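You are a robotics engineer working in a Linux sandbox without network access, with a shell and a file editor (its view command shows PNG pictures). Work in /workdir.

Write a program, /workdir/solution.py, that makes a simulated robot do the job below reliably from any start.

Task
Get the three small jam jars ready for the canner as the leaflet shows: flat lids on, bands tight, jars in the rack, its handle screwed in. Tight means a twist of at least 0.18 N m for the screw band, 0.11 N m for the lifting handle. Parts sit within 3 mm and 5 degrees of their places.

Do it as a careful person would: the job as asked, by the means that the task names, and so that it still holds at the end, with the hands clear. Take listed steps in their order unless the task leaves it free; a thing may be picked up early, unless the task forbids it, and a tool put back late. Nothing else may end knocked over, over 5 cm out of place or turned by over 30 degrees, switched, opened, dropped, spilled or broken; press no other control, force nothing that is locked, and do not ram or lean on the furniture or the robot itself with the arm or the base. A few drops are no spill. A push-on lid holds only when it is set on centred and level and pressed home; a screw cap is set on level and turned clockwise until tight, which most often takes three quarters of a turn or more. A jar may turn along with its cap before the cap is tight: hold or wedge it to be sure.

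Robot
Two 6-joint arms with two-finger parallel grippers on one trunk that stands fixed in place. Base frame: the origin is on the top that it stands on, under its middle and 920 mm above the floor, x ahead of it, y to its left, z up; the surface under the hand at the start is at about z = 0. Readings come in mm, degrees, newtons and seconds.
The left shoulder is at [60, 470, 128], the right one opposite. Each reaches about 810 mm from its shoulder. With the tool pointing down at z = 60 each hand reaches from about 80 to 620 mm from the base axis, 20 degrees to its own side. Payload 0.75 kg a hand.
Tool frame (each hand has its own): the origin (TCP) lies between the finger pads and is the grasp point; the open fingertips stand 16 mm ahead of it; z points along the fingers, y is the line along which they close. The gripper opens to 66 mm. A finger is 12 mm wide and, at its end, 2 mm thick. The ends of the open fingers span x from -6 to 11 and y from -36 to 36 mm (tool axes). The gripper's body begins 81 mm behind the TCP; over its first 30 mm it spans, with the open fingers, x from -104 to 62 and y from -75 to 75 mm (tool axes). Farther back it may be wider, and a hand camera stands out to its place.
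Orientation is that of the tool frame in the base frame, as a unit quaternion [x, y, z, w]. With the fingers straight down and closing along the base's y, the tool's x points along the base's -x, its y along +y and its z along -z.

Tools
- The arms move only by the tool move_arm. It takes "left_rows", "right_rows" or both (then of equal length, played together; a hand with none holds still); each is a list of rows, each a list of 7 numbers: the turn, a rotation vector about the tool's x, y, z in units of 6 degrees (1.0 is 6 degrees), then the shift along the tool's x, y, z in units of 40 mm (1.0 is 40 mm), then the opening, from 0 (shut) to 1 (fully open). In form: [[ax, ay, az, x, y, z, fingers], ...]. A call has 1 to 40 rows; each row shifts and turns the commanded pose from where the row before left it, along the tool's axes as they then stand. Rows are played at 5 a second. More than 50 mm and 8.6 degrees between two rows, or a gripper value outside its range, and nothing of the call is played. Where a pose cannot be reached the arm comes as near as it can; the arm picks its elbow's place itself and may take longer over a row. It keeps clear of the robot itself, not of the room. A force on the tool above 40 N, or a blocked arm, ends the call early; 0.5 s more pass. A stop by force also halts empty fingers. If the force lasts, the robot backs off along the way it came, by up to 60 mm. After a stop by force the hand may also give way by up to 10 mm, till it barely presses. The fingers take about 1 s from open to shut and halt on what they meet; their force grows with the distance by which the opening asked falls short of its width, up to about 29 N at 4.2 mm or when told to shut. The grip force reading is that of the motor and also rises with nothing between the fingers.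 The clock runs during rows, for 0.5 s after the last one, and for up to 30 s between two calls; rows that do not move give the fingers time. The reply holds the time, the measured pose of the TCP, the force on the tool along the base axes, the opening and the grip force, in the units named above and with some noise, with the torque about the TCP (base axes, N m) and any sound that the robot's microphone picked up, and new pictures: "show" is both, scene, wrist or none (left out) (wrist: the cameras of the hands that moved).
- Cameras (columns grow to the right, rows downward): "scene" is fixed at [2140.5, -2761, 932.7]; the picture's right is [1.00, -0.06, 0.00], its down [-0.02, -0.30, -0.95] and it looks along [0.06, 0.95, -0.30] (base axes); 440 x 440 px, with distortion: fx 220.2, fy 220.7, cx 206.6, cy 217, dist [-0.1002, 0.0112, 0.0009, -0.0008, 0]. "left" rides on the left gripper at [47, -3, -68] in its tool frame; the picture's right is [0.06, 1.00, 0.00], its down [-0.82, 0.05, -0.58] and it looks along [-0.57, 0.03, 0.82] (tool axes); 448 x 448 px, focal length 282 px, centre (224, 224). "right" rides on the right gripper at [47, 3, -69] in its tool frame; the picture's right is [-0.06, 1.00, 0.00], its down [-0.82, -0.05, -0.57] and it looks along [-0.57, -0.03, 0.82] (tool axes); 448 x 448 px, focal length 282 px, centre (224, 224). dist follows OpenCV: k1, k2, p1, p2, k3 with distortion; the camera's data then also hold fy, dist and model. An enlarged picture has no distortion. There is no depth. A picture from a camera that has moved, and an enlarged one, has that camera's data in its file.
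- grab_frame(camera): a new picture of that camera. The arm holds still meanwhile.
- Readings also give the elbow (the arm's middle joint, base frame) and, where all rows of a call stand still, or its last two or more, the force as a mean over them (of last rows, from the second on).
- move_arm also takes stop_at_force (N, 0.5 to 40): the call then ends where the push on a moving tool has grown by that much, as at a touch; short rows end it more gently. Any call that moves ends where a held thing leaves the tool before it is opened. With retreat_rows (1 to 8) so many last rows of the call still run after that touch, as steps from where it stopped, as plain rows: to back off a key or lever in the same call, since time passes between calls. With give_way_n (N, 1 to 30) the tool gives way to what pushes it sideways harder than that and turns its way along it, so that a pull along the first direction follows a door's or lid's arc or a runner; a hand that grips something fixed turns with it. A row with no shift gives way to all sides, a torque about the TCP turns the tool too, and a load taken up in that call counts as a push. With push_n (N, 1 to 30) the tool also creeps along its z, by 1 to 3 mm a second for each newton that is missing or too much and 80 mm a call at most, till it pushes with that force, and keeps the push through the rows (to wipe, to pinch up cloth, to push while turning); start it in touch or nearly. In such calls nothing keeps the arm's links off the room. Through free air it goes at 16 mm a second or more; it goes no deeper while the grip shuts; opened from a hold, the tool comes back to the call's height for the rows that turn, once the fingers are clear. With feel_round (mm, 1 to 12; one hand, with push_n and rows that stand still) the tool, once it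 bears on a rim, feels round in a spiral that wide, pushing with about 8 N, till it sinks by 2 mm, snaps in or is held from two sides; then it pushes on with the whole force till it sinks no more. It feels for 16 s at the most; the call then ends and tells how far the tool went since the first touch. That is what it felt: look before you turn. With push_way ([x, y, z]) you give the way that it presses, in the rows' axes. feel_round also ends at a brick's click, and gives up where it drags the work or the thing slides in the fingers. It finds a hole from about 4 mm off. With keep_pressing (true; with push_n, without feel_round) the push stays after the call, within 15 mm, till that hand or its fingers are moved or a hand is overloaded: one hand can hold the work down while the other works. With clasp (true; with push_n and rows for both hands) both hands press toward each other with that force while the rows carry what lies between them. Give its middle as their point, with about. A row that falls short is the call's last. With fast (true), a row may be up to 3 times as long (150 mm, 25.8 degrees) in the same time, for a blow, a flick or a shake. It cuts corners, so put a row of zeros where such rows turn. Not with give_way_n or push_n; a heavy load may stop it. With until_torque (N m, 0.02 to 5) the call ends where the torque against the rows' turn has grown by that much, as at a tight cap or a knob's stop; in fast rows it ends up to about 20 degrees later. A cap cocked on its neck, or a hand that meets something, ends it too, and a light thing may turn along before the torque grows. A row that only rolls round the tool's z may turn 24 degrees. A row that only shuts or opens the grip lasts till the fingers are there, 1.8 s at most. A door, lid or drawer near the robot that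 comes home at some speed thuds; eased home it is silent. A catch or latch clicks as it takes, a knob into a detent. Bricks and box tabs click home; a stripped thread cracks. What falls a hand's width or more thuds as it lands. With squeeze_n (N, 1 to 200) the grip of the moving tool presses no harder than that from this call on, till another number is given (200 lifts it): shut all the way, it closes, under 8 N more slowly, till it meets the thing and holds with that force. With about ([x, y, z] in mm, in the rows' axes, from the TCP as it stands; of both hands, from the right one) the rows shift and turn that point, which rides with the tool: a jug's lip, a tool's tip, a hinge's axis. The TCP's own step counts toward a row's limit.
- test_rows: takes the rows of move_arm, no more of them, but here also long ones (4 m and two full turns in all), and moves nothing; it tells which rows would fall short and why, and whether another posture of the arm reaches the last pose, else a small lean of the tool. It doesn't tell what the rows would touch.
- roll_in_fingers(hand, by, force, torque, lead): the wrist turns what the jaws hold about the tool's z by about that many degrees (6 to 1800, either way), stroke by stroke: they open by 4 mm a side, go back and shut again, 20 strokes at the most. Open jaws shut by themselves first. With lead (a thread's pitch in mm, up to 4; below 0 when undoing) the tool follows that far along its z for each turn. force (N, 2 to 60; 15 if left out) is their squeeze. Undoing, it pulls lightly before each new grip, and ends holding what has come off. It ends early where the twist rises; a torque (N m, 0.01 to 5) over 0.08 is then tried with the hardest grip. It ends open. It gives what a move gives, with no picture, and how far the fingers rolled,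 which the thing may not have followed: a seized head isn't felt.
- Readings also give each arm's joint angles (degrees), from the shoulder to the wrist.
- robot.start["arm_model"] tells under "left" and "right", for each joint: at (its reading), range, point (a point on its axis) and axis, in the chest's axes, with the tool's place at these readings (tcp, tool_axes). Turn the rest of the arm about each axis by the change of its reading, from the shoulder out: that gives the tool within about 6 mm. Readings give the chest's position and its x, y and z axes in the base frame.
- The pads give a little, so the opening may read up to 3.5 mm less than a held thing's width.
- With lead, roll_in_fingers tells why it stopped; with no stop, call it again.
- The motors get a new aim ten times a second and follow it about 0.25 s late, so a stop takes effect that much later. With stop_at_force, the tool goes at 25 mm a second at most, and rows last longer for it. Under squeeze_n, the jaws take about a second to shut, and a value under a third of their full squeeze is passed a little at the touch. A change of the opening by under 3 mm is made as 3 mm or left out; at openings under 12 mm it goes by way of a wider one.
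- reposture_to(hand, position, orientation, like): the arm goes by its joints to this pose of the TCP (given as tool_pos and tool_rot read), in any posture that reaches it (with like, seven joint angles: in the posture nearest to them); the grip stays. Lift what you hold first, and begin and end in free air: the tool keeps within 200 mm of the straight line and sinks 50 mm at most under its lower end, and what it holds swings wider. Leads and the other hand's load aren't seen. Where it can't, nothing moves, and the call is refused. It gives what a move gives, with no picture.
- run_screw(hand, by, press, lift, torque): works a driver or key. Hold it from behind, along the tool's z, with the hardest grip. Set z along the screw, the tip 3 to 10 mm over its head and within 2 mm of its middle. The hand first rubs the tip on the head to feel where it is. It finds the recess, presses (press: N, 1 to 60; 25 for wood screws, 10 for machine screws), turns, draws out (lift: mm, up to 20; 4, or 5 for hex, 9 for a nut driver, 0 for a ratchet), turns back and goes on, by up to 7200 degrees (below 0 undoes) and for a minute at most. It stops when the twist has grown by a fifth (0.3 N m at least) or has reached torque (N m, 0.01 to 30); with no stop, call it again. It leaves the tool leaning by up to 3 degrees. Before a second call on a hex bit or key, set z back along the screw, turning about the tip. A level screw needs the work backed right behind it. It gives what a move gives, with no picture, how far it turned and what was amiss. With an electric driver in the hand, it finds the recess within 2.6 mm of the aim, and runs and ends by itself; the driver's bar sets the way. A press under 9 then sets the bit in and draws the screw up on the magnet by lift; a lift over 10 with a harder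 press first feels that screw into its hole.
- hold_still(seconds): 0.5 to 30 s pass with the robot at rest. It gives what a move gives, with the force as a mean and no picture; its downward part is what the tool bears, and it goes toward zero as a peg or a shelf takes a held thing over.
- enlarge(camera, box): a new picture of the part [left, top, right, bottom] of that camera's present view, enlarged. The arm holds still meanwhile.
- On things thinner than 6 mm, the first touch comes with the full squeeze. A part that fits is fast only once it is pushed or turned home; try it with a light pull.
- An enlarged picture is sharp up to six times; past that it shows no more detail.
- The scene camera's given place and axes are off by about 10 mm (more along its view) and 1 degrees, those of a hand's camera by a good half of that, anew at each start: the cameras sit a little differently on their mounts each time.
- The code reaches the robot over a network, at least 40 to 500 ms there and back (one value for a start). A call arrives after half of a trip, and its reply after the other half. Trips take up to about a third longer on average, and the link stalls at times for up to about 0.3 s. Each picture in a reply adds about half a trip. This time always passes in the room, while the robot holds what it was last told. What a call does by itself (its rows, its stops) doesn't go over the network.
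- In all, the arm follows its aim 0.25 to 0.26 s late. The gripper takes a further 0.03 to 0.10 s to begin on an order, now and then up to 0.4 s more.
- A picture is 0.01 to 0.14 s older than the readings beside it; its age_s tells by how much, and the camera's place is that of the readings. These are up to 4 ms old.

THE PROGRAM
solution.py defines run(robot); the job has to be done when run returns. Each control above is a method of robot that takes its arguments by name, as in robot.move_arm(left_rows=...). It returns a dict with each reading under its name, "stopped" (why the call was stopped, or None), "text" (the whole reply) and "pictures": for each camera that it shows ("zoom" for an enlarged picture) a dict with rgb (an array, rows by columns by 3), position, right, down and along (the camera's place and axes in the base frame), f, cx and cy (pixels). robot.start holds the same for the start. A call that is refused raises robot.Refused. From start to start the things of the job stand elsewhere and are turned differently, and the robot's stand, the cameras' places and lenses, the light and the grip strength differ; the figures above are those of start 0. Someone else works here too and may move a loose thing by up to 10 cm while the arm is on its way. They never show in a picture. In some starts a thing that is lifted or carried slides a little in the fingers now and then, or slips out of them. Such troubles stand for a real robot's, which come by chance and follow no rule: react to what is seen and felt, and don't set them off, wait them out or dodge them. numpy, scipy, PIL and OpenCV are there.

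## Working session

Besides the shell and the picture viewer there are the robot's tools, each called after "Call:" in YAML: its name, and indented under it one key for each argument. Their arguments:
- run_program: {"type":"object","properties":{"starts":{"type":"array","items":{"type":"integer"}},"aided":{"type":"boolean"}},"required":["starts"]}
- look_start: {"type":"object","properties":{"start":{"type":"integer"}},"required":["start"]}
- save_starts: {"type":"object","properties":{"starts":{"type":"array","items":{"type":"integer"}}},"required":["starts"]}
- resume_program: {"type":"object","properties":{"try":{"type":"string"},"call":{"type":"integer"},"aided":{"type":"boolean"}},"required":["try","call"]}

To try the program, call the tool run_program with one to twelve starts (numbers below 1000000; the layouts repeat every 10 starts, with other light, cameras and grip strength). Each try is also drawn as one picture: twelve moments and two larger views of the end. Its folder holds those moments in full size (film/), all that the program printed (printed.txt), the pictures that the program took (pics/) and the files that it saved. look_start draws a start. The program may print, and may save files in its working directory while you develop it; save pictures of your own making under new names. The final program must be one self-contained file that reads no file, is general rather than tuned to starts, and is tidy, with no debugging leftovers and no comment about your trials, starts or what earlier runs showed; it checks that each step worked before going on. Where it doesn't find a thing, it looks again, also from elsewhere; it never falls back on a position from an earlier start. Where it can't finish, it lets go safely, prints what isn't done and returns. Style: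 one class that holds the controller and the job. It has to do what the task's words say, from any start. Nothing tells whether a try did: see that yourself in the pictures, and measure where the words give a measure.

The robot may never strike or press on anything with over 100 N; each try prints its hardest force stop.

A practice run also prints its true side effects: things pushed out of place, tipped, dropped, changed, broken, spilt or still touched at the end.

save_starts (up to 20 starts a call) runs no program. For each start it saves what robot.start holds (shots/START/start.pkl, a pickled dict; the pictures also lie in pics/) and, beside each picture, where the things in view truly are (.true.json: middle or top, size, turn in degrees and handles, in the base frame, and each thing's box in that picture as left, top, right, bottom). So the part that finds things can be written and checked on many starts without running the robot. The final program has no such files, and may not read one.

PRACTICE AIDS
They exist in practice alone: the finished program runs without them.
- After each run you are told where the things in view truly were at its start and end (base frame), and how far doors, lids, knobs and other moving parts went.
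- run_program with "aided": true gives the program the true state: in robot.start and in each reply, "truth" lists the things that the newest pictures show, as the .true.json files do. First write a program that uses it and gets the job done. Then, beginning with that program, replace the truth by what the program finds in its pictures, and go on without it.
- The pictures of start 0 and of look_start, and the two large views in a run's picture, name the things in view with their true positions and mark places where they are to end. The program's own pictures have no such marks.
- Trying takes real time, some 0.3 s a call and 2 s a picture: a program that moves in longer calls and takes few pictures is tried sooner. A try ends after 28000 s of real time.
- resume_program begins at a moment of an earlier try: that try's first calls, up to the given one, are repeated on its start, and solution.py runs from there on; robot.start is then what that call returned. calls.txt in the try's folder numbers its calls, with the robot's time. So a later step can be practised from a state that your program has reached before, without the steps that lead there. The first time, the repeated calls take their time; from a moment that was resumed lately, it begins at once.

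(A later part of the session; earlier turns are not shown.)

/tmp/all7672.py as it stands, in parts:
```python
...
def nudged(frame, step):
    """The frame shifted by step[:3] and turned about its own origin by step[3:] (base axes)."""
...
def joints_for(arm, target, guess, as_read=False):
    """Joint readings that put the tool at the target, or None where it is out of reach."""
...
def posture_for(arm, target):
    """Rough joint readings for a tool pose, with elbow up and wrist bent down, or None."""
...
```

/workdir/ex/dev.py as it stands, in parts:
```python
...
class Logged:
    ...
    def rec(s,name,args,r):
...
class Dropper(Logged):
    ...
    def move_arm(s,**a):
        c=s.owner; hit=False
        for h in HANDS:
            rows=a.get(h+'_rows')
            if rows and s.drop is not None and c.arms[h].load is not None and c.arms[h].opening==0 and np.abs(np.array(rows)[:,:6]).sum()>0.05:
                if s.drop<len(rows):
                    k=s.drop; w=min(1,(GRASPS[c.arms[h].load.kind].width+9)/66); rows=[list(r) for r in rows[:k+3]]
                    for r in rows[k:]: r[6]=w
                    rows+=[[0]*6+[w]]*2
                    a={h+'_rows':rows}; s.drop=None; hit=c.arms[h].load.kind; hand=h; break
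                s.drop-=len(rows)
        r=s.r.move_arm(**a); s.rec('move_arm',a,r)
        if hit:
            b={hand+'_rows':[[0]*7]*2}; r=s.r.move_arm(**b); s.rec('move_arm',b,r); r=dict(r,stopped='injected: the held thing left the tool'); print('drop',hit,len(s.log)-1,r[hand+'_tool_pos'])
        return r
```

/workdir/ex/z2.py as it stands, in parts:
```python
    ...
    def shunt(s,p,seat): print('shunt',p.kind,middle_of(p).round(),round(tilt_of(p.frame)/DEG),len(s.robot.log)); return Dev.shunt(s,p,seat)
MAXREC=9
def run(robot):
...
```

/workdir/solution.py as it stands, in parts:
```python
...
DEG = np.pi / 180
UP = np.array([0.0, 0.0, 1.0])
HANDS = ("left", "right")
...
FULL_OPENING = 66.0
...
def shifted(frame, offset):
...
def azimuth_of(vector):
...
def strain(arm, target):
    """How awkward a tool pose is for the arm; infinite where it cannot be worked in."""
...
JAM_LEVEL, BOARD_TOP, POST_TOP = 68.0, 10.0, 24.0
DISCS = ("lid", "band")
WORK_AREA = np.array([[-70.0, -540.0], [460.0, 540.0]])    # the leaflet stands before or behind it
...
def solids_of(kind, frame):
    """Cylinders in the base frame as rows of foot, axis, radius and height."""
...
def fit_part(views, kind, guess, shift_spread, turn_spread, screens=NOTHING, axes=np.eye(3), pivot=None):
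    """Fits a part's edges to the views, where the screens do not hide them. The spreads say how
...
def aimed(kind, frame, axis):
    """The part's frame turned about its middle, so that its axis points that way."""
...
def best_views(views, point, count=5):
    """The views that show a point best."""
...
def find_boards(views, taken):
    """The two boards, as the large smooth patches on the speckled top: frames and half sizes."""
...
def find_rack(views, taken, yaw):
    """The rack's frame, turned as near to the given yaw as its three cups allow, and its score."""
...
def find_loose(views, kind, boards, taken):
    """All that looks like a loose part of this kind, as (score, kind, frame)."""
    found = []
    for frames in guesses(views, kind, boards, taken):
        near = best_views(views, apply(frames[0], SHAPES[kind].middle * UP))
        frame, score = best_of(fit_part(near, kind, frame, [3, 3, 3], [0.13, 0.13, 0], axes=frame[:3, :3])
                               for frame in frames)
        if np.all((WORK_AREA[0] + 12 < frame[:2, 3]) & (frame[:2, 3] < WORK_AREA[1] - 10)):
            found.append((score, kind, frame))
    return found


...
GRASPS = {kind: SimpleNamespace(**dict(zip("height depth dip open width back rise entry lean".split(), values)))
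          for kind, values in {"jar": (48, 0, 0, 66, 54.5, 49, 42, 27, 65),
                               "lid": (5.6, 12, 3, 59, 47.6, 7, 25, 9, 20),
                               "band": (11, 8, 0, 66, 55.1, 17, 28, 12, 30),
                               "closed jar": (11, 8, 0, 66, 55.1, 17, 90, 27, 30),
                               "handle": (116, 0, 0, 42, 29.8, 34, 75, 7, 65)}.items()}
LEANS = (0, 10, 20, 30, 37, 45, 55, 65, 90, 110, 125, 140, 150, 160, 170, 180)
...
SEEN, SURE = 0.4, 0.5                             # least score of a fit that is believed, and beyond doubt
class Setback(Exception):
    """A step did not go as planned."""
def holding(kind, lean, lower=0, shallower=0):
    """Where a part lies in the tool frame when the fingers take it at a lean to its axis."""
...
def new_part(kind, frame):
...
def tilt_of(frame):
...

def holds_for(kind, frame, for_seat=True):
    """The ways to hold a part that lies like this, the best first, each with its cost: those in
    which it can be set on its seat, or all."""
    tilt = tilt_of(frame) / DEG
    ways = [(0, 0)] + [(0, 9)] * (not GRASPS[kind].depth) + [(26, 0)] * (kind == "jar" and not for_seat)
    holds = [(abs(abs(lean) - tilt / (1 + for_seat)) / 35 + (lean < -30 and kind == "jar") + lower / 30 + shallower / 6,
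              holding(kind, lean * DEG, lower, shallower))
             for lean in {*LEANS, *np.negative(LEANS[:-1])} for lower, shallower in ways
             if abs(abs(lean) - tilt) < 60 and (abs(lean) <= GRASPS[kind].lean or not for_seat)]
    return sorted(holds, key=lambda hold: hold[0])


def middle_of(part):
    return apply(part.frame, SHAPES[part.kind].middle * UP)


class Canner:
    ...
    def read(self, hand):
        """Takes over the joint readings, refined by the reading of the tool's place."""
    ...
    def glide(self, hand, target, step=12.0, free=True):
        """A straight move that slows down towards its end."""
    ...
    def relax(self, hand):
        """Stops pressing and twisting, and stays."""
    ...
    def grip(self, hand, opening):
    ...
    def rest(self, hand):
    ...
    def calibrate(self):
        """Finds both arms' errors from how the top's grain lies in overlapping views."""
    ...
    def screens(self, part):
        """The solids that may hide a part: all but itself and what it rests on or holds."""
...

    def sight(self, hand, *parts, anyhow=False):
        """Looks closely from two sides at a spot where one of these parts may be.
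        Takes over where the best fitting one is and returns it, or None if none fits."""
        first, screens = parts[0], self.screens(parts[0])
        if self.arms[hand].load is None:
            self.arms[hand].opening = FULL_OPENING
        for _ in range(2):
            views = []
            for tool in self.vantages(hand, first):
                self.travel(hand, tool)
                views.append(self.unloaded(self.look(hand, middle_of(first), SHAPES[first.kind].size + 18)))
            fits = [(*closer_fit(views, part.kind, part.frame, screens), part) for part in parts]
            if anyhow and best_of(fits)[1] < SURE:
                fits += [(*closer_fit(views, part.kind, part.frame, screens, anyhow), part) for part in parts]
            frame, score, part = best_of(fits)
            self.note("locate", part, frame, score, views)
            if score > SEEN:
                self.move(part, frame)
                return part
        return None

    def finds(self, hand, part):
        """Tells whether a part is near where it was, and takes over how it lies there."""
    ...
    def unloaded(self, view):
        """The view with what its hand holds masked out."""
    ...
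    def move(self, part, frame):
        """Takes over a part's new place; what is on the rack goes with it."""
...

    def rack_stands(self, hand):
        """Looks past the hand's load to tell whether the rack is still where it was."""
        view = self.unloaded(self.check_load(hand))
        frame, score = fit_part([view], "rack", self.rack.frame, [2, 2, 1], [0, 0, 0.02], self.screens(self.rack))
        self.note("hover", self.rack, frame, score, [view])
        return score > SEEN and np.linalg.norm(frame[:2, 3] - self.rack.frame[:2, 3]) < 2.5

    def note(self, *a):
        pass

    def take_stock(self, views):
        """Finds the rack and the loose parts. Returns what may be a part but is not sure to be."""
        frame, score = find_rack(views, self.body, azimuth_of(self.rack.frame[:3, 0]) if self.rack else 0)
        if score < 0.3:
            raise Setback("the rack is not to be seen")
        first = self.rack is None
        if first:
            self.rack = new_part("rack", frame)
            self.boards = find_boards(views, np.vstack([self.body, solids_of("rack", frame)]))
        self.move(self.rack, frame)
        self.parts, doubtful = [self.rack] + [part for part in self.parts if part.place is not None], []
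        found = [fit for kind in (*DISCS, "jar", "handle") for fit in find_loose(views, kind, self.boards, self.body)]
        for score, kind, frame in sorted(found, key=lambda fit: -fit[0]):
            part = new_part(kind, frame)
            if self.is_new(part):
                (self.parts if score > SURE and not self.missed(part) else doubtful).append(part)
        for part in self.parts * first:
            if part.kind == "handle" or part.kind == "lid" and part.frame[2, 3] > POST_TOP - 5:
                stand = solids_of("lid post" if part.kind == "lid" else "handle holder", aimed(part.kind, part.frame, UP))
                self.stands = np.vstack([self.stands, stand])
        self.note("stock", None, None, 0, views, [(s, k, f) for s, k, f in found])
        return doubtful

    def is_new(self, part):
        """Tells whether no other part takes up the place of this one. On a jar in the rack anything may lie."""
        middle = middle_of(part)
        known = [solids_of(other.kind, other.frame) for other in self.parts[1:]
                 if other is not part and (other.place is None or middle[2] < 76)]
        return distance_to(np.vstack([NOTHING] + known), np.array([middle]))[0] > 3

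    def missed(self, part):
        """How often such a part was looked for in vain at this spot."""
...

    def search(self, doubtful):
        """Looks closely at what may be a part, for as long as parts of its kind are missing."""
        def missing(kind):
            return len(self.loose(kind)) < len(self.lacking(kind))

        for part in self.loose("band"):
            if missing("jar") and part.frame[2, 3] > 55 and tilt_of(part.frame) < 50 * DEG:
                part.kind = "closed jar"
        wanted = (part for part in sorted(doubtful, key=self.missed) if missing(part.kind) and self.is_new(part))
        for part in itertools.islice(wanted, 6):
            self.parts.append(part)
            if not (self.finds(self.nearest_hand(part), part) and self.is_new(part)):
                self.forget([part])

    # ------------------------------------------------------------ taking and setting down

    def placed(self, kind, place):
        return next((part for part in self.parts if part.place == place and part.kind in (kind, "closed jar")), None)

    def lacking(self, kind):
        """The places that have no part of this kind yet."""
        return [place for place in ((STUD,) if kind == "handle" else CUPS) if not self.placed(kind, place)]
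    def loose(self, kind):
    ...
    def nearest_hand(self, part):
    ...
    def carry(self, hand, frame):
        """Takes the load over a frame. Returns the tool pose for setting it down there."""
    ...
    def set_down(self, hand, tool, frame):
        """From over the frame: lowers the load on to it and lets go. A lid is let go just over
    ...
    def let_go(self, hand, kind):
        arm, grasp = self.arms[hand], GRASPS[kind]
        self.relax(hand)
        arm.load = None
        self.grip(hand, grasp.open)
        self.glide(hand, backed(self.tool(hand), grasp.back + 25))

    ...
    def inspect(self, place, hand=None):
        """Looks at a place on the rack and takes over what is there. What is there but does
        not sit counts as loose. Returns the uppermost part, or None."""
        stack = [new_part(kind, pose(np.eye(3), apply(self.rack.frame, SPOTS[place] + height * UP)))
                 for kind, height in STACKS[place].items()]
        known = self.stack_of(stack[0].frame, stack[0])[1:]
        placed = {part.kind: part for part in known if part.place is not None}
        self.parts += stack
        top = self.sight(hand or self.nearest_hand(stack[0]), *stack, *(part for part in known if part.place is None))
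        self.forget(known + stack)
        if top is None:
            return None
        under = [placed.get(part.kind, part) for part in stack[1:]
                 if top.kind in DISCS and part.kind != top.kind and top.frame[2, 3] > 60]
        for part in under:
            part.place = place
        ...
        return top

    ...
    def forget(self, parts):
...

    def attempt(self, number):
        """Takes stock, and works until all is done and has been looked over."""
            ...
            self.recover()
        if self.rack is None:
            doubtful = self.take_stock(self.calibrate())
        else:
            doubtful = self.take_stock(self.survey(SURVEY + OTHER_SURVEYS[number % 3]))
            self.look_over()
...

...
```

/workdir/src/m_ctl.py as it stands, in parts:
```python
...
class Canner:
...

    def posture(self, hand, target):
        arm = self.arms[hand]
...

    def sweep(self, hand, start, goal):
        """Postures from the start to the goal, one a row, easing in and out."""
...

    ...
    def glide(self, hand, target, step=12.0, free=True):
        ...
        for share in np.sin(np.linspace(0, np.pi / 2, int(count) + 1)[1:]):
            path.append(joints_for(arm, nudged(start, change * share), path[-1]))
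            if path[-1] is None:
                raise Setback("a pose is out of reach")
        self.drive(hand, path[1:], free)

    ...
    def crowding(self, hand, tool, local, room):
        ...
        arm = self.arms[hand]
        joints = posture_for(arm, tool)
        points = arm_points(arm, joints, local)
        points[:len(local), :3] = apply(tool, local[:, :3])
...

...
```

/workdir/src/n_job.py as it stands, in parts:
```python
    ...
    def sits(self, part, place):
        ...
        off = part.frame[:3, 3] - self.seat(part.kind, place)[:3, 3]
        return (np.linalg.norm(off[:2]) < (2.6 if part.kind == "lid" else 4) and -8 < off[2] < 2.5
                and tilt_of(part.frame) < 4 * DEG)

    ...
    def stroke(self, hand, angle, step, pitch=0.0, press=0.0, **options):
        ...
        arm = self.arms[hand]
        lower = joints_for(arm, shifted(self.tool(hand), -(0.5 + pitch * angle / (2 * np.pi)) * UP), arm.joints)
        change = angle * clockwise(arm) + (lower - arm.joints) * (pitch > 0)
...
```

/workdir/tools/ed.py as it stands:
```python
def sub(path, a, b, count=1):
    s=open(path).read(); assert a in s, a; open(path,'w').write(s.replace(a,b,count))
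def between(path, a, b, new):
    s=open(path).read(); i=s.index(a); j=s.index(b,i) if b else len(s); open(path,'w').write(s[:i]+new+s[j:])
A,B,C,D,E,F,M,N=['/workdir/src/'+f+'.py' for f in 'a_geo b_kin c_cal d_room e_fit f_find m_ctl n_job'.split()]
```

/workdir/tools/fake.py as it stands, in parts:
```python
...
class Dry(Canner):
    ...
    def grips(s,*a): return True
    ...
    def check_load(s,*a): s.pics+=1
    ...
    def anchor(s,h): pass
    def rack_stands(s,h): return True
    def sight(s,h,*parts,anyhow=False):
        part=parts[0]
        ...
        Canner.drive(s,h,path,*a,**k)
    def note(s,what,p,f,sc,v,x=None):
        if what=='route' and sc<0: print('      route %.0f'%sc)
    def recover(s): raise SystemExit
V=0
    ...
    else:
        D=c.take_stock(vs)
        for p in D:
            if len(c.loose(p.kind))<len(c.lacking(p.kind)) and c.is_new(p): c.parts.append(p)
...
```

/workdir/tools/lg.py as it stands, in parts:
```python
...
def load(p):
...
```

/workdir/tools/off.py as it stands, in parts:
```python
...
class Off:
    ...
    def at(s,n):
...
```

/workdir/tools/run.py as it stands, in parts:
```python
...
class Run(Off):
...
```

```bash
cd /workdir/tools && cat > /tmp/e2.py <<'EOF'
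from ed import *
between(M,'def holds_for(','def middle_of','''def holds_for(kind, frame, for_seat=True):
    """The ways to hold a part that lies like this, the best first, each with its cost: those in
    which it can be set on its seat, or all."""
    grasp, tilt, holds = GRASPS[kind], tilt_of(frame) / DEG, []
    shifts = [(0, 0)] + [(0, 9)] * (not grasp.depth) + [(26, 0)] * (kind == "jar" and not for_seat)
    for lean, (lower, shallower) in itertools.product({*LEANS, *np.negative(LEANS[:-1])}, shifts):
        if abs(abs(lean) - tilt) < 60 and (abs(lean) <= grasp.lean or not for_seat):
            ill_seen = lean < -30 if kind == "jar" else kind == "handle" and -50 < lean < -15
            cost = abs(abs(lean) - tilt / (1 + for_seat)) / 35 + ill_seen + lower / 30 + shallower / 6
            holds.append((cost, holding(kind, lean * DEG, lower, shallower)))
    return sorted(holds, key=lambda hold: hold[0])


''')
sub(M,'def sight(self, hand, *parts, anyhow=False):','def sight(self, hand, *parts, anyhow=False, tries=2):')
sub(M,'''        for _ in range(2):
            views = []
            for tool in self.vantages''','''        for _ in range(tries):
            views = []
            for tool in self.vantages''')
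between(M,'    def rack_stands(','    def note(','''    def rack_stands(self, hand):
        """Looks past the hand's load to tell whether the rack, or what is on it, is still where it was."""
        view = self.unloaded(self.check_load(hand))
        for part in self.parts:
            if part is self.rack or part.place is not None and part is not self.arms[hand].load:
                frame, score = fit_part([view], part.kind, part.frame, [2, 2, 1], [0, 0, 0.02], self.screens(part))
                self.note("hover", part, frame, score, [view])
                if score > SEEN:
                    return np.linalg.norm(frame[:2, 3] - part.frame[:2, 3]) < 2.5
        return False

''')
between(M,'    def take_stock(','    def is_new(','''    def take_stock(self, views):
        """Finds the rack and the loose parts. Returns what may be a part but is not sure to be."""
        frame, score = find_rack(views, self.body, azimuth_of(self.rack.frame[:3, 0]) if self.rack else 0)
        if score < 0.3:
            raise Setback("the rack is not to be seen")
        first = self.rack is None
        if first:
            self.rack = new_part("rack", frame)
            self.boards = find_boards(views, np.vstack([self.body, solids_of("rack", frame)]))
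        self.move(self.rack, frame)
        found = [fit for kind in KINDS for fit in find_loose(views, kind, self.boards, self.body)]
        for part in self.parts[1:]:
            if part.place is None:
                frame, score = fit_part(best_views(views, middle_of(part)), part.kind, part.frame, [1, 1, 1], [0, 0, 0])
                found.append((frame, score + 0.1, part.kind))    # what has not moved is known better
        self.parts, doubtful = [self.rack] + [part for part in self.parts if part.place is not None], []
        for frame, score, kind in sorted(found, key=lambda fit: -fit[1]):
            part = new_part(kind, frame)
            (self.parts if score > SURE and self.is_new(part) and not self.missed(part) else doubtful).append(part)
        self.note("stock", None, None, 0, views, [(s, k, f) for f, s, k in found])
        return doubtful

    def add_stands(self):
        """Notes the posts under the lids and the holder round the handle."""
        for part in self.parts:
            if part.kind == "handle" or part.kind == "lid" and part.frame[2, 3] > POST_TOP - 5:
                kind = "lid post" if part.kind == "lid" else "handle holder"
                self.stands = np.vstack([self.stands, solids_of(kind, aimed(part.kind, part.frame, UP))])

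''')
sub(M,'''        first = self.rack is None
        if first:
''','''        if self.rack is None:
''')
between(M,'    def search(',None,'''    def search(self, doubtful):
        """Looks closely at the parts of a kind of which there seem to be too many, and at what may be
        a part of a kind of which there are too few."""
        def surplus(kind):
            return len(self.loose(kind)) - len(self.lacking(kind))

        for part in self.loose("band"):
            if surplus("jar") < 0 and part.frame[2, 3] > 55 and tilt_of(part.frame) < 50 * DEG:
                part.kind = "closed jar"
        for kind in KINDS:
            for part in self.loose(kind)[::-1]:
                if surplus(kind) > 0 and not self.finds(self.nearest_hand(part), part):
                    self.forget([part])
        for kind in KINDS:
            likely = sorted((part for part in doubtful if part.kind == kind), key=self.missed)
            for part in itertools.islice((part for part in likely if surplus(kind) < 0 and self.is_new(part)), 4):
                self.parts.append(part)
                if not (self.finds(self.nearest_hand(part), part) and self.is_new(part)):
                    self.forget([part])

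''')
sub(F,'as (score, kind, frame).','as (frame, score, kind).')
sub(F,'found.append((score, kind, frame))','found.append((frame, score, kind))')
sub(D,'DISCS = ("lid", "band")','KINDS, DISCS = ("jar", "lid", "band", "handle"), ("lid", "band")')
sub(N,'''        top = self.sight(hand or self.nearest_hand(stack[0]), *stack, *(part for part in known if part.place is None))
''','''        top = self.sight(hand or self.nearest_hand(stack[0]), *stack, *(part for part in known if part.place is None),
                         tries=2 if known else 1)
''')
sub(N,'''        arm, grasp = self.arms[hand], GRASPS[kind]
        self.relax(hand)
        arm.load = None
''','''        grasp, self.arms[hand].load = GRASPS[kind], None
''')
sub(N,'''        self.relax(hand)
        sunk =''','''        sunk =''')
sub(N,'''            doubtful = self.take_stock(self.calibrate())
''','''            doubtful = self.take_stock(self.calibrate())
            self.add_stands()
''')
between(N,'    def recover(','    def attempt(','''    def withdraw(self, hand, direction):
        """Moves the hand a little way in a direction, as far as its reach allows."""
        for distance in (60, 30, 15):
            target = shifted(self.tool(hand), distance * direction)
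            if np.isfinite(strain(self.arms[hand], target)):
                return self.glide(hand, target)

    def recover(self):
        """Puts back what is held and takes both hands out of the way."""
        for hand in sorted(HANDS, key=lambda hand: self.arms[hand].load is not None):
            arm = self.arms[hand]
            arm.command = arm.joints
            self.anchor(hand)
            if arm.load is not None and self.grips(hand, arm.load.kind):
                try:
                    self.withdraw(hand, UP / 2)
                    self.set_down(hand, self.carry(hand, arm.origin), arm.origin)
                except Setback as setback:
                    print("Could not put back the %s: %s" % (arm.load.kind, setback))
            if arm.load is not None:
                self.forget([arm.load])
                arm.load = None
            if arm.opening < FULL_OPENING or self.tool(hand)[2, 3] < 200:
                self.relax(hand)
                self.grip(hand, FULL_OPENING)
                self.withdraw(hand, -self.tool(hand)[:3, 2])
            self.rest(hand)

''')
sub('/workdir/tools/fake.py',"anyhow=False):","anyhow=False,tries=2):")
sub('/workdir/tools/fake.py',"D=c.take_stock(vs)\n","D=c.take_stock(vs); c.add_stands()\n")
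sub('/workdir/ex/dev.py',"b={hand+'_rows':[[0]*7]*2}; r=s.r.move_arm(**b); s.rec('move_arm',b,r); r=dict","r=dict")
EOF
PYTHONPATH=. python3 /tmp/e2.py; cd ..; cat > build.sh <<'EOF'
#!/bin/bash
# build.sh            -> final solution (notes stripped); build.sh ex/x.py -> dev build with harness
cd /workdir; cat src/*.py > solution.py
if [ -n "$1" ]; then cat ex/dev.py "$@" >> solution.py; else
python3 - <<'PY'
import re
s=open('solution.py').read()
s=s.replace('    def note(self, *a):\n        pass\n\n','')
s=re.sub(r'(?m)^ *self\.note\(.*\n','',s)
open('solution.py','w').write(s)
PY
fi
python3 -c "import ast;ast.parse(open('solution.py').read())"
EOF
./build.sh; python3 -m pyflakes solution.py 2>&1 | head; grep -n "note" solution.py; awk 'length>120' solution.py | wc -l
```

```text
python3.13: No module named pyflakes
4
```

```bash
cd /workdir/tools && python3 - <<'EOF'
from ed import *
sub(M,'''        joints = posture_for(arm, tool)
        points = arm_points''','''        if (joints := posture_for(arm, tool)) is None:
            return np.inf
        points = arm_points''')
between(M,'    def posture(','    def sweep(','''    def posture(self, hand, target, near=None):
        arm = self.arms[hand]
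        near = posture_for(arm, target) if near is None else near
        joints = None if near is None else joints_for(arm, target, near)
        if joints is None:
            raise Setback("a pose is out of reach")
        return joints

''')
sub(M,'''            path.append(joints_for(arm, nudged(start, change * share), path[-1]))
            if path[-1] is None:
                raise Setback("a pose is out of reach")
''','''            path.append(self.posture(hand, nudged(start, change * share), path[-1]))
''')
sub(N,"lower = joints_for(arm, shifted(","lower = self.posture(hand, shifted(")
sub(N,"-8 < off[2] < 2.5","-10 < off[2] < 2.5")
EOF
OMP_NUM_THREADS=1 OPENBLAS_NUM_THREADS=1 timeout 290 python3 cov.py 48 49; cd ..; sed -i 's/^MAXREC=9/MAXREC=8/' ex/z2.py; ./build.sh ex/full.py ex/z2.py
```

```text
48 jar(0) ; lying(2) ; band(0) ; lid(0) 
49 jar(0) ; lying(9) ; band(0) ; lid(0) 
```

Call:
run_program:
  starts: [80,81,82,83,84,85,86,87,88,89]
  aided: true

```text
start 80: the program ran to its end; ended at 2378 s after 947 calls; force stops 0; side effects: none; picture: runs/027_start80/film.png
truly, at the start (base frame, mm): small jam jar middle [327.0, -220.0, 38.0], turned -46.0 degrees; flat lid middle [256.0, 160.0, 26.0], turned 96.0 degrees; band board middle [166.0, 200.0, 12.0], turned 96.0 degrees; jam board middle [187.0, -243.0, 20.0], turned 97.0 degrees
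truly, at the end (base frame, mm): canning rack middle [157.0, -18.0, 17.0], turned 93.0 degrees; small jam jar middle [355.0, -145.0, 28.0], turned -39.0 degrees; flat lid middle [256.0, 160.0, 26.0], turned 96.0 degrees; small jam jar middle [183.0, -59.0, 46.0], turned 62.0 degrees; flat lid middle [171.0, 151.0, 26.0], turned 96.0 degrees; small jam jar middle [109.0, -19.0, 46.0], turned 67.0 degrees; flat lid middle [87.0, 142.0, 26.0], turned 96.0 degrees; screw band middle [103.0, 284.0, 18.0], turned 68.0 degrees; screw band middle [197.0, 326.0, 13.0], turned 17.0 degrees; screw band middle [-19.0, 265.0, 8.0], turned 78.0 degrees; jam board middle [187.0, -243.0, 20.0], turned 97.0 degrees; band board middle [166.0, 200.0, 12.0], turned 96.0 degrees
Setback: stopped in row 7 (right hand): the held thing left the tool; the commanded pose is now the measured one
  at call 40 mount transfer carry travel drive play
drop jar 131 [293.8, -111.0, 104.8]
Setback: injected: the held thing left the tool
  at call 131 mount transfer carry travel drive play
shunt jar [ -40. -153.   29.] 89 236
shunt jar [   1. -160.   28.] 88 263
Setback: no jar is to be seen
  at call 374 mount
Setback: no jar is to be seen
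  at call 454 mount
Setback: no jar is to be seen
  at call 554 mount
Setback: no jar is to be seen
  at call 683 mount
Setback: the jar is not where it was
  at call 766 mount locate
Setback: no jar is to be seen
  at call 867 mount
Setback: no jar is to be seen
  at call 947 mount

start 81: the program ran to its end; ended at 3081 s after 1471 calls; force stops 0; side effects: none; picture: runs/027_start81/film.png
truly, at the start (base frame, mm): canning rack middle [260.0, -73.0, 17.0], turned -99.0 degrees; flat lid middle [256.0, -235.0, 26.0], turned -90.0 degrees; flat lid middle [341.0, -235.0, 26.0], turned -90.0 degrees; screw band middle [263.0, -420.0, 8.0], turned 165.0 degrees; screw band middle [348.0, -311.0, 18.0], turned 59.0 degrees; band board middle [256.0, -285.0, 12.0], turned -90.0 degrees; jam board middle [236.0, 150.0, 20.0], turned -90.0 degrees; canning rack leaflet middle [575.0, -245.0, 133.0], turned -86.0 degrees
truly, at the end (base frame, mm): canning rack middle [260.0, -72.0, 17.0], turned -100.0 degrees; small jam jar middle [243.0, -28.0, 46.0], turned -43.0 degrees; small jam jar middle [309.0, -81.0, 46.0], turned -146.0 degrees; flat lid middle [244.0, -28.0, 84.0], turned 106.0 degrees; small jam jar middle [229.0, -109.0, 46.0], turned 81.0 degrees; flat lid middle [229.0, -109.0, 84.0], turned -58.0 degrees; screw band middle [229.0, -109.0, 81.0], turned -93.0 degrees; screw band middle [243.0, -28.0, 81.0], turned -23.0 degrees; lifting handle middle [260.0, -72.0, 89.0], turned -105.0 degrees; band board middle [256.0, -285.0, 12.0], turned -90.0 degrees; canning rack leaflet middle [575.0, -245.0, 133.0], turned -86.0 degrees; jam board middle [236.0, 150.0, 20.0], turned -90.0 degrees
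drop jar 40 [270.8, 182.8, 125.4]
Setback: injected: the held thing left the tool
  at call 40 mount transfer carry travel drive play
drop lid 323 [313.3, -101.3, 120.5]
Setback: injected: the held thing left the tool
  at call 323 mount transfer carry travel drive play
hand over lid [ 299. -137.    9.] 180 443
drop band 598 [253.5, -48.7, 125.0]
Setback: injected: the held thing left the tool
  at call 598 mount transfer carry travel drive play
hand over band [ 310. -153.    9.] 169 672
drop handle 1128 [255.7, -73.7, 221.0]
Setback: injected: the held thing left the tool
  at call 1128 mount transfer carry travel drive play
Setback: the handle is not where it was
  at call 1208 mount transfer pick take_hold confirm

start 82: the program ran to its end; ended at 3364 s after 1391 calls; force stops 0; side effects: none; picture: runs/027_start82/film.png
truly, at the start (base frame, mm): canning rack middle [144.0, -30.0, 17.0], turned 90.0 degrees; flat lid middle [185.0, 127.0, 26.0], turned 80.0 degrees; small jam jar middle [208.0, -364.0, 38.0], turned -101.0 degrees; screw band middle [207.0, 302.0, 8.0], turned 92.0 degrees; jam board middle [161.0, -232.0, 20.0], turned 91.0 degrees; band board middle [110.0, 191.0, 12.0], turned 80.0 degrees
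truly, at the end (base frame, mm): canning rack middle [144.0, -31.0, 17.0], turned 90.0 degrees; flat lid middle [168.0, -73.0, 84.0], turned -49.0 degrees; small jam jar middle [168.0, -73.0, 46.0], turned -173.0 degrees; flat lid middle [96.0, -32.0, 84.0], turned 103.0 degrees; small jam jar middle [168.0, 10.0, 46.0], turned -67.0 degrees; screw band middle [96.0, -32.0, 81.0], turned 9.0 degrees; screw band middle [168.0, -73.0, 81.0], turned -4.0 degrees; lifting handle middle [144.0, -31.0, 89.0], turned 93.0 degrees; jam board middle [161.0, -232.0, 20.0], turned 91.0 degrees; band board middle [110.0, 191.0, 12.0], turned 80.0 degrees
drop jar 58 [173.7, -0.6, 103.1]
Setback: injected: the held thing left the tool
  at call 58 mount transfer carry travel drive play
drop lid 251 [179.0, 122.8, 66.3]
Setback: injected: the held thing left the tool
  at call 251 mount transfer pick lift glide drive play
drop band 479 [130.2, 153.5, 147.4]
Setback: injected: the held thing left the tool
  at call 479 mount transfer carry travel drive play
Setback: stopped in row 8 (right hand): the held thing left the tool; the commanded pose is now the measured one
  at call 625 screw_band tighten_aloft lift glide drive play
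Setback: stopped in row 7 (right hand): the held thing left the tool; the commanded pose is now the measured one
  at call 1024 mount transfer pick lift glide drive play
Setback: stopped in row 5 (right hand): the held thing left the tool; the commanded pose is now the measured one
  at call 1113 mount transfer pick lift glide drive play

start 83: the program ran to its end; ended at 168 s after 73 calls; force stops 0; side effects: wj jam2 is still touched; picture: runs/027_start83/film.png
truly, at the start (base frame, mm): canning rack middle [261.0, -69.0, 17.0], turned -93.0 degrees; flat lid middle [367.0, -273.0, 26.0], turned -88.0 degrees; screw band middle [418.0, -451.0, 8.0], turned 11.0 degrees; band board middle [284.0, -325.0, 12.0], turned -88.0 degrees; canning rack leaflet middle [578.0, -264.0, 133.0], turned -88.0 degrees; jam board middle [236.0, 150.0, 20.0], turned -90.0 degrees
truly, at the end (base frame, mm): canning rack middle [261.0, -69.0, 17.0], turned -93.0 degrees; flat lid middle [197.0, -278.0, 26.0], turned -88.0 degrees; flat lid middle [282.0, -275.0, 26.0], turned -88.0 degrees; small jam jar middle [236.0, -111.0, 46.0], turned -40.0 degrees; flat lid middle [367.0, -273.0, 26.0], turned -88.0 degrees; screw band middle [418.0, -451.0, 8.0], turned 11.0 degrees; screw band middle [184.0, -356.0, 18.0], turned -96.0 degrees; screw band middle [405.0, -113.0, 8.0], turned 150.0 degrees; band board middle [284.0, -325.0, 12.0], turned -88.0 degrees; jam board middle [236.0, 150.0, 20.0], turned -90.0 degrees; canning rack leaflet middle [578.0, -264.0, 133.0], turned -88.0 degrees
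Setback: row 1 steps farther than a row can; nothing moved
  at call 48 mount transfer put set_down glide drive play call move_arm call _answer
Setback: row 1 steps farther than a row can; nothing moved
  at call 50 recover recover withdraw glide drive play call move_arm call _answer
Setback: row 1 steps farther than a row can; nothing moved
  at call 52 recover recover withdraw glide drive play call move_arm call _answer
Setback: row 1 steps farther than a row can; nothing moved
  at call 54 recover recover withdraw glide drive play call move_arm call _answer
Setback: row 1 steps farther than a row can; nothing moved
  at call 56 recover recover withdraw glide drive play call move_arm call _answer
Setback: row 1 steps farther than a row can; nothing moved
  at call 58 recover recover withdraw glide drive play call move_arm call _answer
Setback: row 1 steps farther than a row can; nothing moved
  at call 60 recover recover withdraw glide drive play call move_arm call _answer
Setback: row 1 steps farther than a row can; nothing moved
  at call 62 recover recover withdraw glide drive play call move_arm call _answer
Setback: row 1 steps farther than a row can; nothing moved
  at call 64 recover recover withdraw glide drive play call move_arm call _answer

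start 84: the program ran to its end; ended at 2748 s after 1107 calls; force stops 0; side effects: none; picture: runs/027_start84/film.png
truly, at the start (base frame, mm): flat lid middle [325.0, -232.0, 26.0], turned -76.0 degrees; screw band middle [316.0, -382.0, 18.0], turned 68.0 degrees; band board middle [254.0, -301.0, 12.0], turned -76.0 degrees; canning rack leaflet middle [572.0, -278.0, 133.0], turned -85.0 degrees
truly, at the end (base frame, mm): canning rack middle [270.0, -66.0, 17.0], turned -90.0 degrees; small jam jar middle [318.0, -67.0, 46.0], turned 81.0 degrees; flat lid middle [245.0, -108.0, 84.0], turned 76.0 degrees; small jam jar middle [246.0, -25.0, 46.0], turned 95.0 degrees; small jam jar middle [245.0, -108.0, 46.0], turned 135.0 degrees; screw band middle [246.0, -25.0, 81.0], turned 137.0 degrees; screw band middle [245.0, -108.0, 81.0], turned 96.0 degrees; lifting handle middle [270.0, -66.0, 89.0], turned -133.0 degrees; band board middle [254.0, -301.0, 12.0], turned -76.0 degrees; canning rack leaflet middle [572.0, -278.0, 133.0], turned -85.0 degrees; jam board middle [208.0, 151.0, 20.0], turned -99.0 degrees
drop jar 82 [318.3, -68.3, 99.1]
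Setback: injected: the held thing left the tool
  at call 82 mount transfer carry travel drive play
drop lid 309 [186.0, -146.3, 114.4]
Setback: injected: the held thing left the tool
  at call 309 mount transfer carry travel drive play
drop band 590 [314.4, -378.8, 56.2]
Setback: injected: the held thing left the tool
  at call 590 mount transfer pick lift glide drive play

start 85: the program ran to its end; ended at 2731 s after 1282 calls; force stops 0; side effects: none; picture: runs/027_start85/film.png
truly, at the start (base frame, mm): flat lid middle [256.0, -235.0, 26.0], turned -90.0 degrees; flat lid middle [341.0, -235.0, 26.0], turned -90.0 degrees; screw band middle [360.0, -416.0, 8.0], turned 7.0 degrees; screw band middle [399.0, -140.0, 8.0], turned 147.0 degrees; band board middle [256.0, -285.0, 12.0], turned -90.0 degrees; canning rack leaflet middle [574.0, -265.0, 133.0], turned -93.0 degrees
truly, at the end (base frame, mm): canning rack middle [256.0, -70.0, 17.0], turned -90.0 degrees; small jam jar middle [304.0, -70.0, 46.0], turned 169.0 degrees; flat lid middle [304.0, -71.0, 84.0], turned 87.0 degrees; small jam jar middle [233.0, -29.0, 46.0], turned -18.0 degrees; small jam jar middle [232.0, -113.0, 46.0], turned -14.0 degrees; flat lid middle [232.0, -113.0, 84.0], turned 74.0 degrees; screw band middle [304.0, -70.0, 81.0], turned -48.0 degrees; screw band middle [232.0, -113.0, 81.0], turned 96.0 degrees; lifting handle middle [256.0, -70.0, 89.0], turned -103.0 degrees; band board middle [256.0, -285.0, 12.0], turned -90.0 degrees; canning rack leaflet middle [574.0, -265.0, 133.0], turned -93.0 degrees; jam board middle [202.0, 150.0, 20.0], turned -93.0 degrees
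drop jar 86 [279.8, 240.0, 174.7]
Setback: injected: the held thing left the tool
  at call 86 mount transfer carry travel drive play
Setback: the rack is not where it was
  at call 193 mount transfer put locate
drop lid 485 [234.5, -117.2, 125.0]
Setback: injected: the held thing left the tool
  at call 485 mount transfer carry travel drive play
drop band 748 [269.5, -132.9, 129.0]
Setback: injected: the held thing left the tool
  at call 748 mount transfer carry travel drive play

start 86: the program ran to its end; ended at 2241 s after 925 calls; force stops 0; side effects: none; picture: runs/027_start86/film.png
truly, at the start (base frame, mm): canning rack middle [151.0, -44.0, 17.0], turned 90.0 degrees; small jam jar middle [205.0, -414.0, 28.0], turned 173.0 degrees; flat lid middle [216.0, 120.0, 26.0], turned 91.0 degrees; small jam jar middle [290.0, -15.0, 38.0], turned -79.0 degrees; screw band middle [255.0, 252.0, 14.0], turned 91.0 degrees; jam board middle [160.0, -247.0, 20.0], turned 90.0 degrees; band board middle [130.0, 169.0, 12.0], turned 91.0 degrees
truly, at the end (base frame, mm): canning rack middle [151.0, -44.0, 17.0], turned 90.0 degrees; small jam jar middle [175.0, -3.0, 46.0], turned 79.0 degrees; flat lid middle [83.0, 11.0, 10.0], turned -121.0 degrees; small jam jar middle [103.0, -45.0, 46.0], turned -127.0 degrees; flat lid middle [175.0, -86.0, 84.0], turned 100.0 degrees; small jam jar middle [175.0, -86.0, 46.0], turned 150.0 degrees; flat lid middle [175.0, -4.0, 84.0], turned 82.0 degrees; screw band middle [255.0, 252.0, 14.0], turned 91.0 degrees; band board middle [130.0, 169.0, 12.0], turned 91.0 degrees; canning rack leaflet middle [-187.0, 164.0, 133.0], turned 91.0 degrees; jam board middle [160.0, -247.0, 20.0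], turned 90.0 degrees
Setback: the jar is not where it was
  at call 61 mount transfer pick take_hold confirm
shunt jar [ 203. -426.   27.] 90 138
drop lid 368 [104.4, -18.4, 121.1]
Setback: injected: the held thing left the tool
  at call 368 mount transfer carry travel drive play
hand over lid [84. 11.  9.] 162 439
hand over lid [84. 10.  9.] 162 490
Setback: the lid cannot be taken to its place
  at call 489 mount
hand over lid [84. 11.  9.] 162 560
Setback: the lid cannot be taken to its place
  at call 559 mount
hand over lid [84. 11.  9.] 162 646
Setback: the lid cannot be taken to its place
  at call 645 mount
hand over lid [84. 10.  9.] 162 716
Setback: the lid cannot be taken to its place
  at call 715 mount
hand over lid [84. 11.  9.] 162 786
Setback: the lid cannot be taken to its place
  at call 785 mount
hand over lid [84. 10.  9.] 162 856
Setback: the lid cannot be taken to its place
  at call 855 mount
hand over lid [84. 11.  9.] 162 926
Setback: the lid cannot be taken to its place
  at call 925 mount

start 87: the program ran to its end; ended at 2652 s after 1214 calls; force stops 0; side effects: none; picture: runs/027_start87/film.png
truly, at the start (base frame, mm): canning rack middle [150.0, -32.0, 17.0], turned 90.0 degrees; flat lid middle [260.0, 198.0, 26.0], turned 108.0 degrees; screw band middle [262.0, 282.0, 18.0], turned 121.0 degrees; jam board middle [189.0, -237.0, 20.0], turned 89.0 degrees; band board middle [164.0, 219.0, 12.0], turned 108.0 degrees
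truly, at the end (base frame, mm): canning rack middle [150.0, -32.0, 17.0], turned 90.0 degrees; small jam jar middle [173.0, 10.0, 46.0], turned -85.0 degrees; small jam jar middle [174.0, -74.0, 46.0], turned 105.0 degrees; flat lid middle [103.0, -31.0, 84.0], turned 97.0 degrees; small jam jar middle [103.0, -32.0, 46.0], turned 52.0 degrees; screw band middle [103.0, -32.0, 81.0], turned 88.0 degrees; screw band middle [173.0, 10.0, 81.0], turned 42.0 degrees; screw band middle [174.0, -74.0, 81.0], turned 161.0 degrees; lifting handle middle [150.0, -32.0, 89.0], turned 48.0 degrees; jam board middle [189.0, -237.0, 20.0], turned 89.0 degrees; band board middle [164.0, 219.0, 12.0], turned 108.0 degrees
drop jar 85 [105.9, -37.3, 83.0]
Setback: injected: the held thing left the tool
  at call 85 mount transfer put set_down glide drive play
drop lid 321 [177.0, 15.8, 116.4]
Setback: injected: the held thing left the tool
  at call 321 mount transfer carry travel drive play
drop band 578 [231.5, 147.6, 95.7]
Setback: injected: the held thing left the tool
  at call 578 mount transfer carry travel drive play
drop handle 931 [169.8, -125.7, 220.9]
Setback: injected: the held thing left the tool
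  at call 931 mount transfer carry travel drive play

start 88: the program ran to its end; ended at 2670 s after 1238 calls; force stops 0; side effects: none; picture: runs/027_start88/film.png
truly, at the start (base frame, mm): flat lid middle [256.0, -235.0, 26.0], turned -90.0 degrees; flat lid middle [341.0, -235.0, 26.0], turned -90.0 degrees; screw band middle [256.0, -330.0, 18.0], turned -90.0 degrees; screw band middle [382.0, -421.0, 8.0], turned 113.0 degrees; band board middle [256.0, -285.0, 12.0], turned -90.0 degrees; canning rack leaflet middle [555.0, -242.0, 133.0], turned -84.0 degrees
truly, at the end (base frame, mm): canning rack middle [239.0, -82.0, 17.0], turned -91.0 degrees; small jam jar middle [216.0, -39.0, 46.0], turned -141.0 degrees; flat lid middle [286.0, -81.0, 84.0], turned 80.0 degrees; small jam jar middle [214.0, -123.0, 46.0], turned 35.0 degrees; flat lid middle [216.0, -39.0, 84.0], turned 109.0 degrees; small jam jar middle [286.0, -82.0, 46.0], turned 24.0 degrees; flat lid middle [214.0, -123.0, 84.0], turned 119.0 degrees; screw band middle [286.0, -82.0, 81.0], turned -46.0 degrees; screw band middle [216.0, -39.0, 81.0], turned 58.0 degrees; screw band middle [214.0, -123.0, 81.0], turned -154.0 degrees; lifting handle middle [239.0, -82.0, 89.0], turned -107.0 degrees; band board middle [256.0, -285.0, 12.0], turned -90.0 degrees; canning rack leaflet middle [555.0, -242.0, 133.0], turned -84.0 degrees; jam board middle [241.0, 140.0, 20.0], turned -88.0 degrees
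drop jar 40 [120.3, -45.6, 99.2]
Setback: injected: the held thing left the tool
  at call 40 mount transfer carry travel drive play
drop lid 315 [266.0, -150.8, 116.6]
Setback: injected: the held thing left the tool
  at call 315 mount transfer carry travel drive play
drop band 491 [247.3, -205.6, 123.0]
Setback: injected: the held thing left the tool
  at call 491 mount transfer carry travel drive play
drop handle 960 [272.8, 83.0, 189.3]
Setback: injected: the held thing left the tool
  at call 960 mount transfer pick lift glide drive play

start 89: the program ran to its end; ended at 2419 s after 1003 calls; force stops 0; side effects: wj jam1 is still touched; picture: runs/027_start89/film.png
truly, at the start (base frame, mm): canning rack middle [280.0, -28.0, 17.0], turned -91.0 degrees; flat lid middle [339.0, -215.0, 26.0], turned -96.0 degrees; screw band middle [397.0, -316.0, 8.0], turned -19.0 degrees; band board middle [250.0, -257.0, 12.0], turned -96.0 degrees; canning rack leaflet middle [580.0, -227.0, 133.0], turned -92.0 degrees; jam board middle [216.0, 198.0, 20.0], turned -100.0 degrees
truly, at the end (base frame, mm): canning rack middle [280.0, -28.0, 17.0], turned -91.0 degrees; small jam jar middle [310.0, 19.0, 193.0], turned 128.0 degrees; flat lid middle [254.0, -207.0, 26.0], turned -96.0 degrees; flat lid middle [339.0, -215.0, 26.0], turned -96.0 degrees; screw band middle [265.0, -391.0, 8.0], turned -159.0 degrees; screw band middle [397.0, -316.0, 8.0], turned -19.0 degrees; jam board middle [216.0, 198.0, 20.0], turned -100.0 degrees; band board middle [250.0, -257.0, 12.0], turned -96.0 degrees; canning rack leaflet middle [580.0, -227.0, 133.0], turned -92.0 degrees
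shunt jar [ 41. 192.  25.] 90 22
drop jar 32 [48.1, 197.0, 74.1]
Setback: injected: the held thing left the tool
  at call 32 mount shunt shunt carry travel drive play
Setback: the rack is not where it was
  at call 143 mount transfer put locate
Setback: the rack is not where it was
  at call 265 mount transfer put locate
Setback: the rack is not where it was
  at call 392 mount transfer put locate
Setback: the rack is not where it was
  at call 516 mount transfer put locate
Setback: the rack is not where it was
  at call 636 mount transfer put locate
Setback: the rack is not where it was
  at call 758 mount transfer put locate
Setback: the rack is not where it was
  at call 877 mount transfer put locate
Setback: the rack is not where it was
  at call 1003 mount transfer put locate
```

```bash
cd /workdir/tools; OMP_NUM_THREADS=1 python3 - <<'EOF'
from run import *
r=Run('027_start83')
for d in r.L[36:52]:
    h='left'; r.at(d['n']); a=r.c.arms[h]
    print(d['n'],d['call'][:6],len(d['args'].get(h+'_rows',[])),'q',(a.joints/DEG).round(1),'cmd-before',(d['before'][h]/DEG).round(1),r.c.tool(h)[:3,3].round(1),d.get('stopped'),d.get('left_ft_force'))
print([n['extra'] for n in r.N if n['what']=='setback'][0][-900:])
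print(a.limits/DEG)
EOF
```

```text
36 move_a 2 q [ 43.3   6.1 119.5  21.9  53.7 -94.4] cmd-before [ 43.4   6.2 119.5  22.   53.5 -94.6] [270.3 189.7  58.1] None [-2.2, 1.3, -0.9]
37 move_a 4 q [ 43.2   6.1 119.4  21.9  53.9 -94.3] cmd-before [ 43.3   5.2 119.2  22.   53.7 -94.2] [270.4 189.6  58.2] None [-0.9, -0.8, 0.1]
38 move_a 7 q [ 43.2   1.4 115.9  20.   61.1 -91. ] cmd-before [ 43.3   5.2 119.2  22.   53.7 -94.2] [269.8 190.1 101.5] None [-0.7, -1.4, -8.5]
39 repost 0 q [ 43.2   1.4 115.9  20.   61.1 -90.9] cmd-before [ 43.3  -0.4 114.8  19.9  61.4 -90.3] [270.1 190.  102. ] None [0.5, -1.2, -5.5]
40 move_a 22 q [74.1 40.9 55.  -2.6 63.9  0.9] cmd-before [ 43.3  -0.4 114.8  19.9  61.4 -90.3] [ 236.6 -110.2   98.8] None [-2.4, 11.3, -3.5]
41 move_a 1 q [74.1 40.9 55.1 -2.6 63.8  0.9] cmd-before [74.4 40.2 54.  -2.8 63.5  1.4] [ 236.6 -110.4   98.9] None [-2.7, 11.0, -3.6]
42 grab_f 0 q [74.1 40.9 55.1 -2.6 63.8  0.9] cmd-before [74.4 40.2 54.  -2.8 63.5  1.4] [ 236.6 -110.4   98.9] None None
43 move_a 4 q [74.1 41.7 56.7 -2.6 61.5  0.9] cmd-before [74.4 40.2 54.  -2.8 63.5  1.4] [ 236.7 -111.2   82.8] None [0.9, -2.2, 0.7]
44 move_a 1 q [74.1 41.6 56.8 -2.6 61.3  0.9] cmd-before [74.2 41.1 56.4 -2.8 61.5  1.3] [ 236.6 -111.    82.3] None [1.4, -2.2, 0.8]
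45 grab_f 0 q [74.1 41.6 56.8 -2.6 61.3  0.9] cmd-before [74.2 41.1 56.4 -2.8 61.5  1.3] [ 236.6 -111.    82.3] None None
46 move_a 2 q [74.1 41.6 57.  -2.6 61.6  0.9] cmd-before [74.2 41.1 56.4 -2.8 61.5  1.3] [ 236.1 -109.6   81.4] None [0.2, 0.4, -4.8]
47 move_a 2 q [74.1 41.6 56.8 -2.6 61.6  0.9] cmd-before [74.2 39.4 56.3 -2.6 61.5  1. ] [ 236.3 -110.    82. ] None [-3.0, 7.6, -4.9]
48 move_a 15 q [74.2 42.5 59.4 -2.7 57.7  1.1] cmd-before [74.2 39.4 56.4 -2.7 61.1  1. ] [ 236.7 -111.3   60.9] None [-0.5, 1.8, 11.3]
49 repost 0 q [74.1 42.6 59.3 -2.7 57.9  0.9] cmd-before [74.2 42.4 59.4 -2.8 57.2  1.3] [ 236.7 -111.3   60.9] None [-0.1, 1.0, 12.3]
50 repost 0 q [74.1 42.6 59.3 -2.7 57.9  0.9] cmd-before [74.1 42.6 59.3 -2.7 57.9  0.9] [ 236.7 -111.3   60.9] None [-0.4, 3.3, 8.3]
51 repost 0 q [74.1 42.6 59.3 -2.7 57.9  0.9] cmd-before [74.1 42.6 59.3 -2.7 57.9  0.9] [ 236.7 -111.3   60.9] None [-0.2, 3.1, 8.3]
^^^^^^^^^^^^^^^^^^^^^^^^^^^^^^^^^
  File "solution.py", line 1025, in glide
    self.drive(hand, path[1:], free)
    ~~~~~~~~~~^^^^^^^^^^^^^^^^^^^^^^
  File "solution.py", line 1011, in drive
    self.play({hand: commands + commands[-1:]}, **options)
    ~~~~~~~~~^^^^^^^^^^^^^^^^^^^^^^^^^^^^^^^^^^^^^^^^^^^^^
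  File "solution.py", line 948, in play
    reply = self.call("move_arm", **{hand + "_rows": rows[hand][first:first + 40] for hand in rows}, **options)
  File "solution.py", line 917, in call
    reply = getattr(self.robot, control)(**arguments)
  File "solution.py", line 1962, in move_arm
    r=s.r.move_arm(**a); s.rec('move_arm',a,r)
           ~~~~~~~~~~~~^^
Refused: row 1 steps farther than a row can; nothing moved

[[-175.  175.]
 [-104.   70.]
 [   2.  178.]
 [-175.  175.]
 [-105.  126.]
 [-175.  175.]]
```

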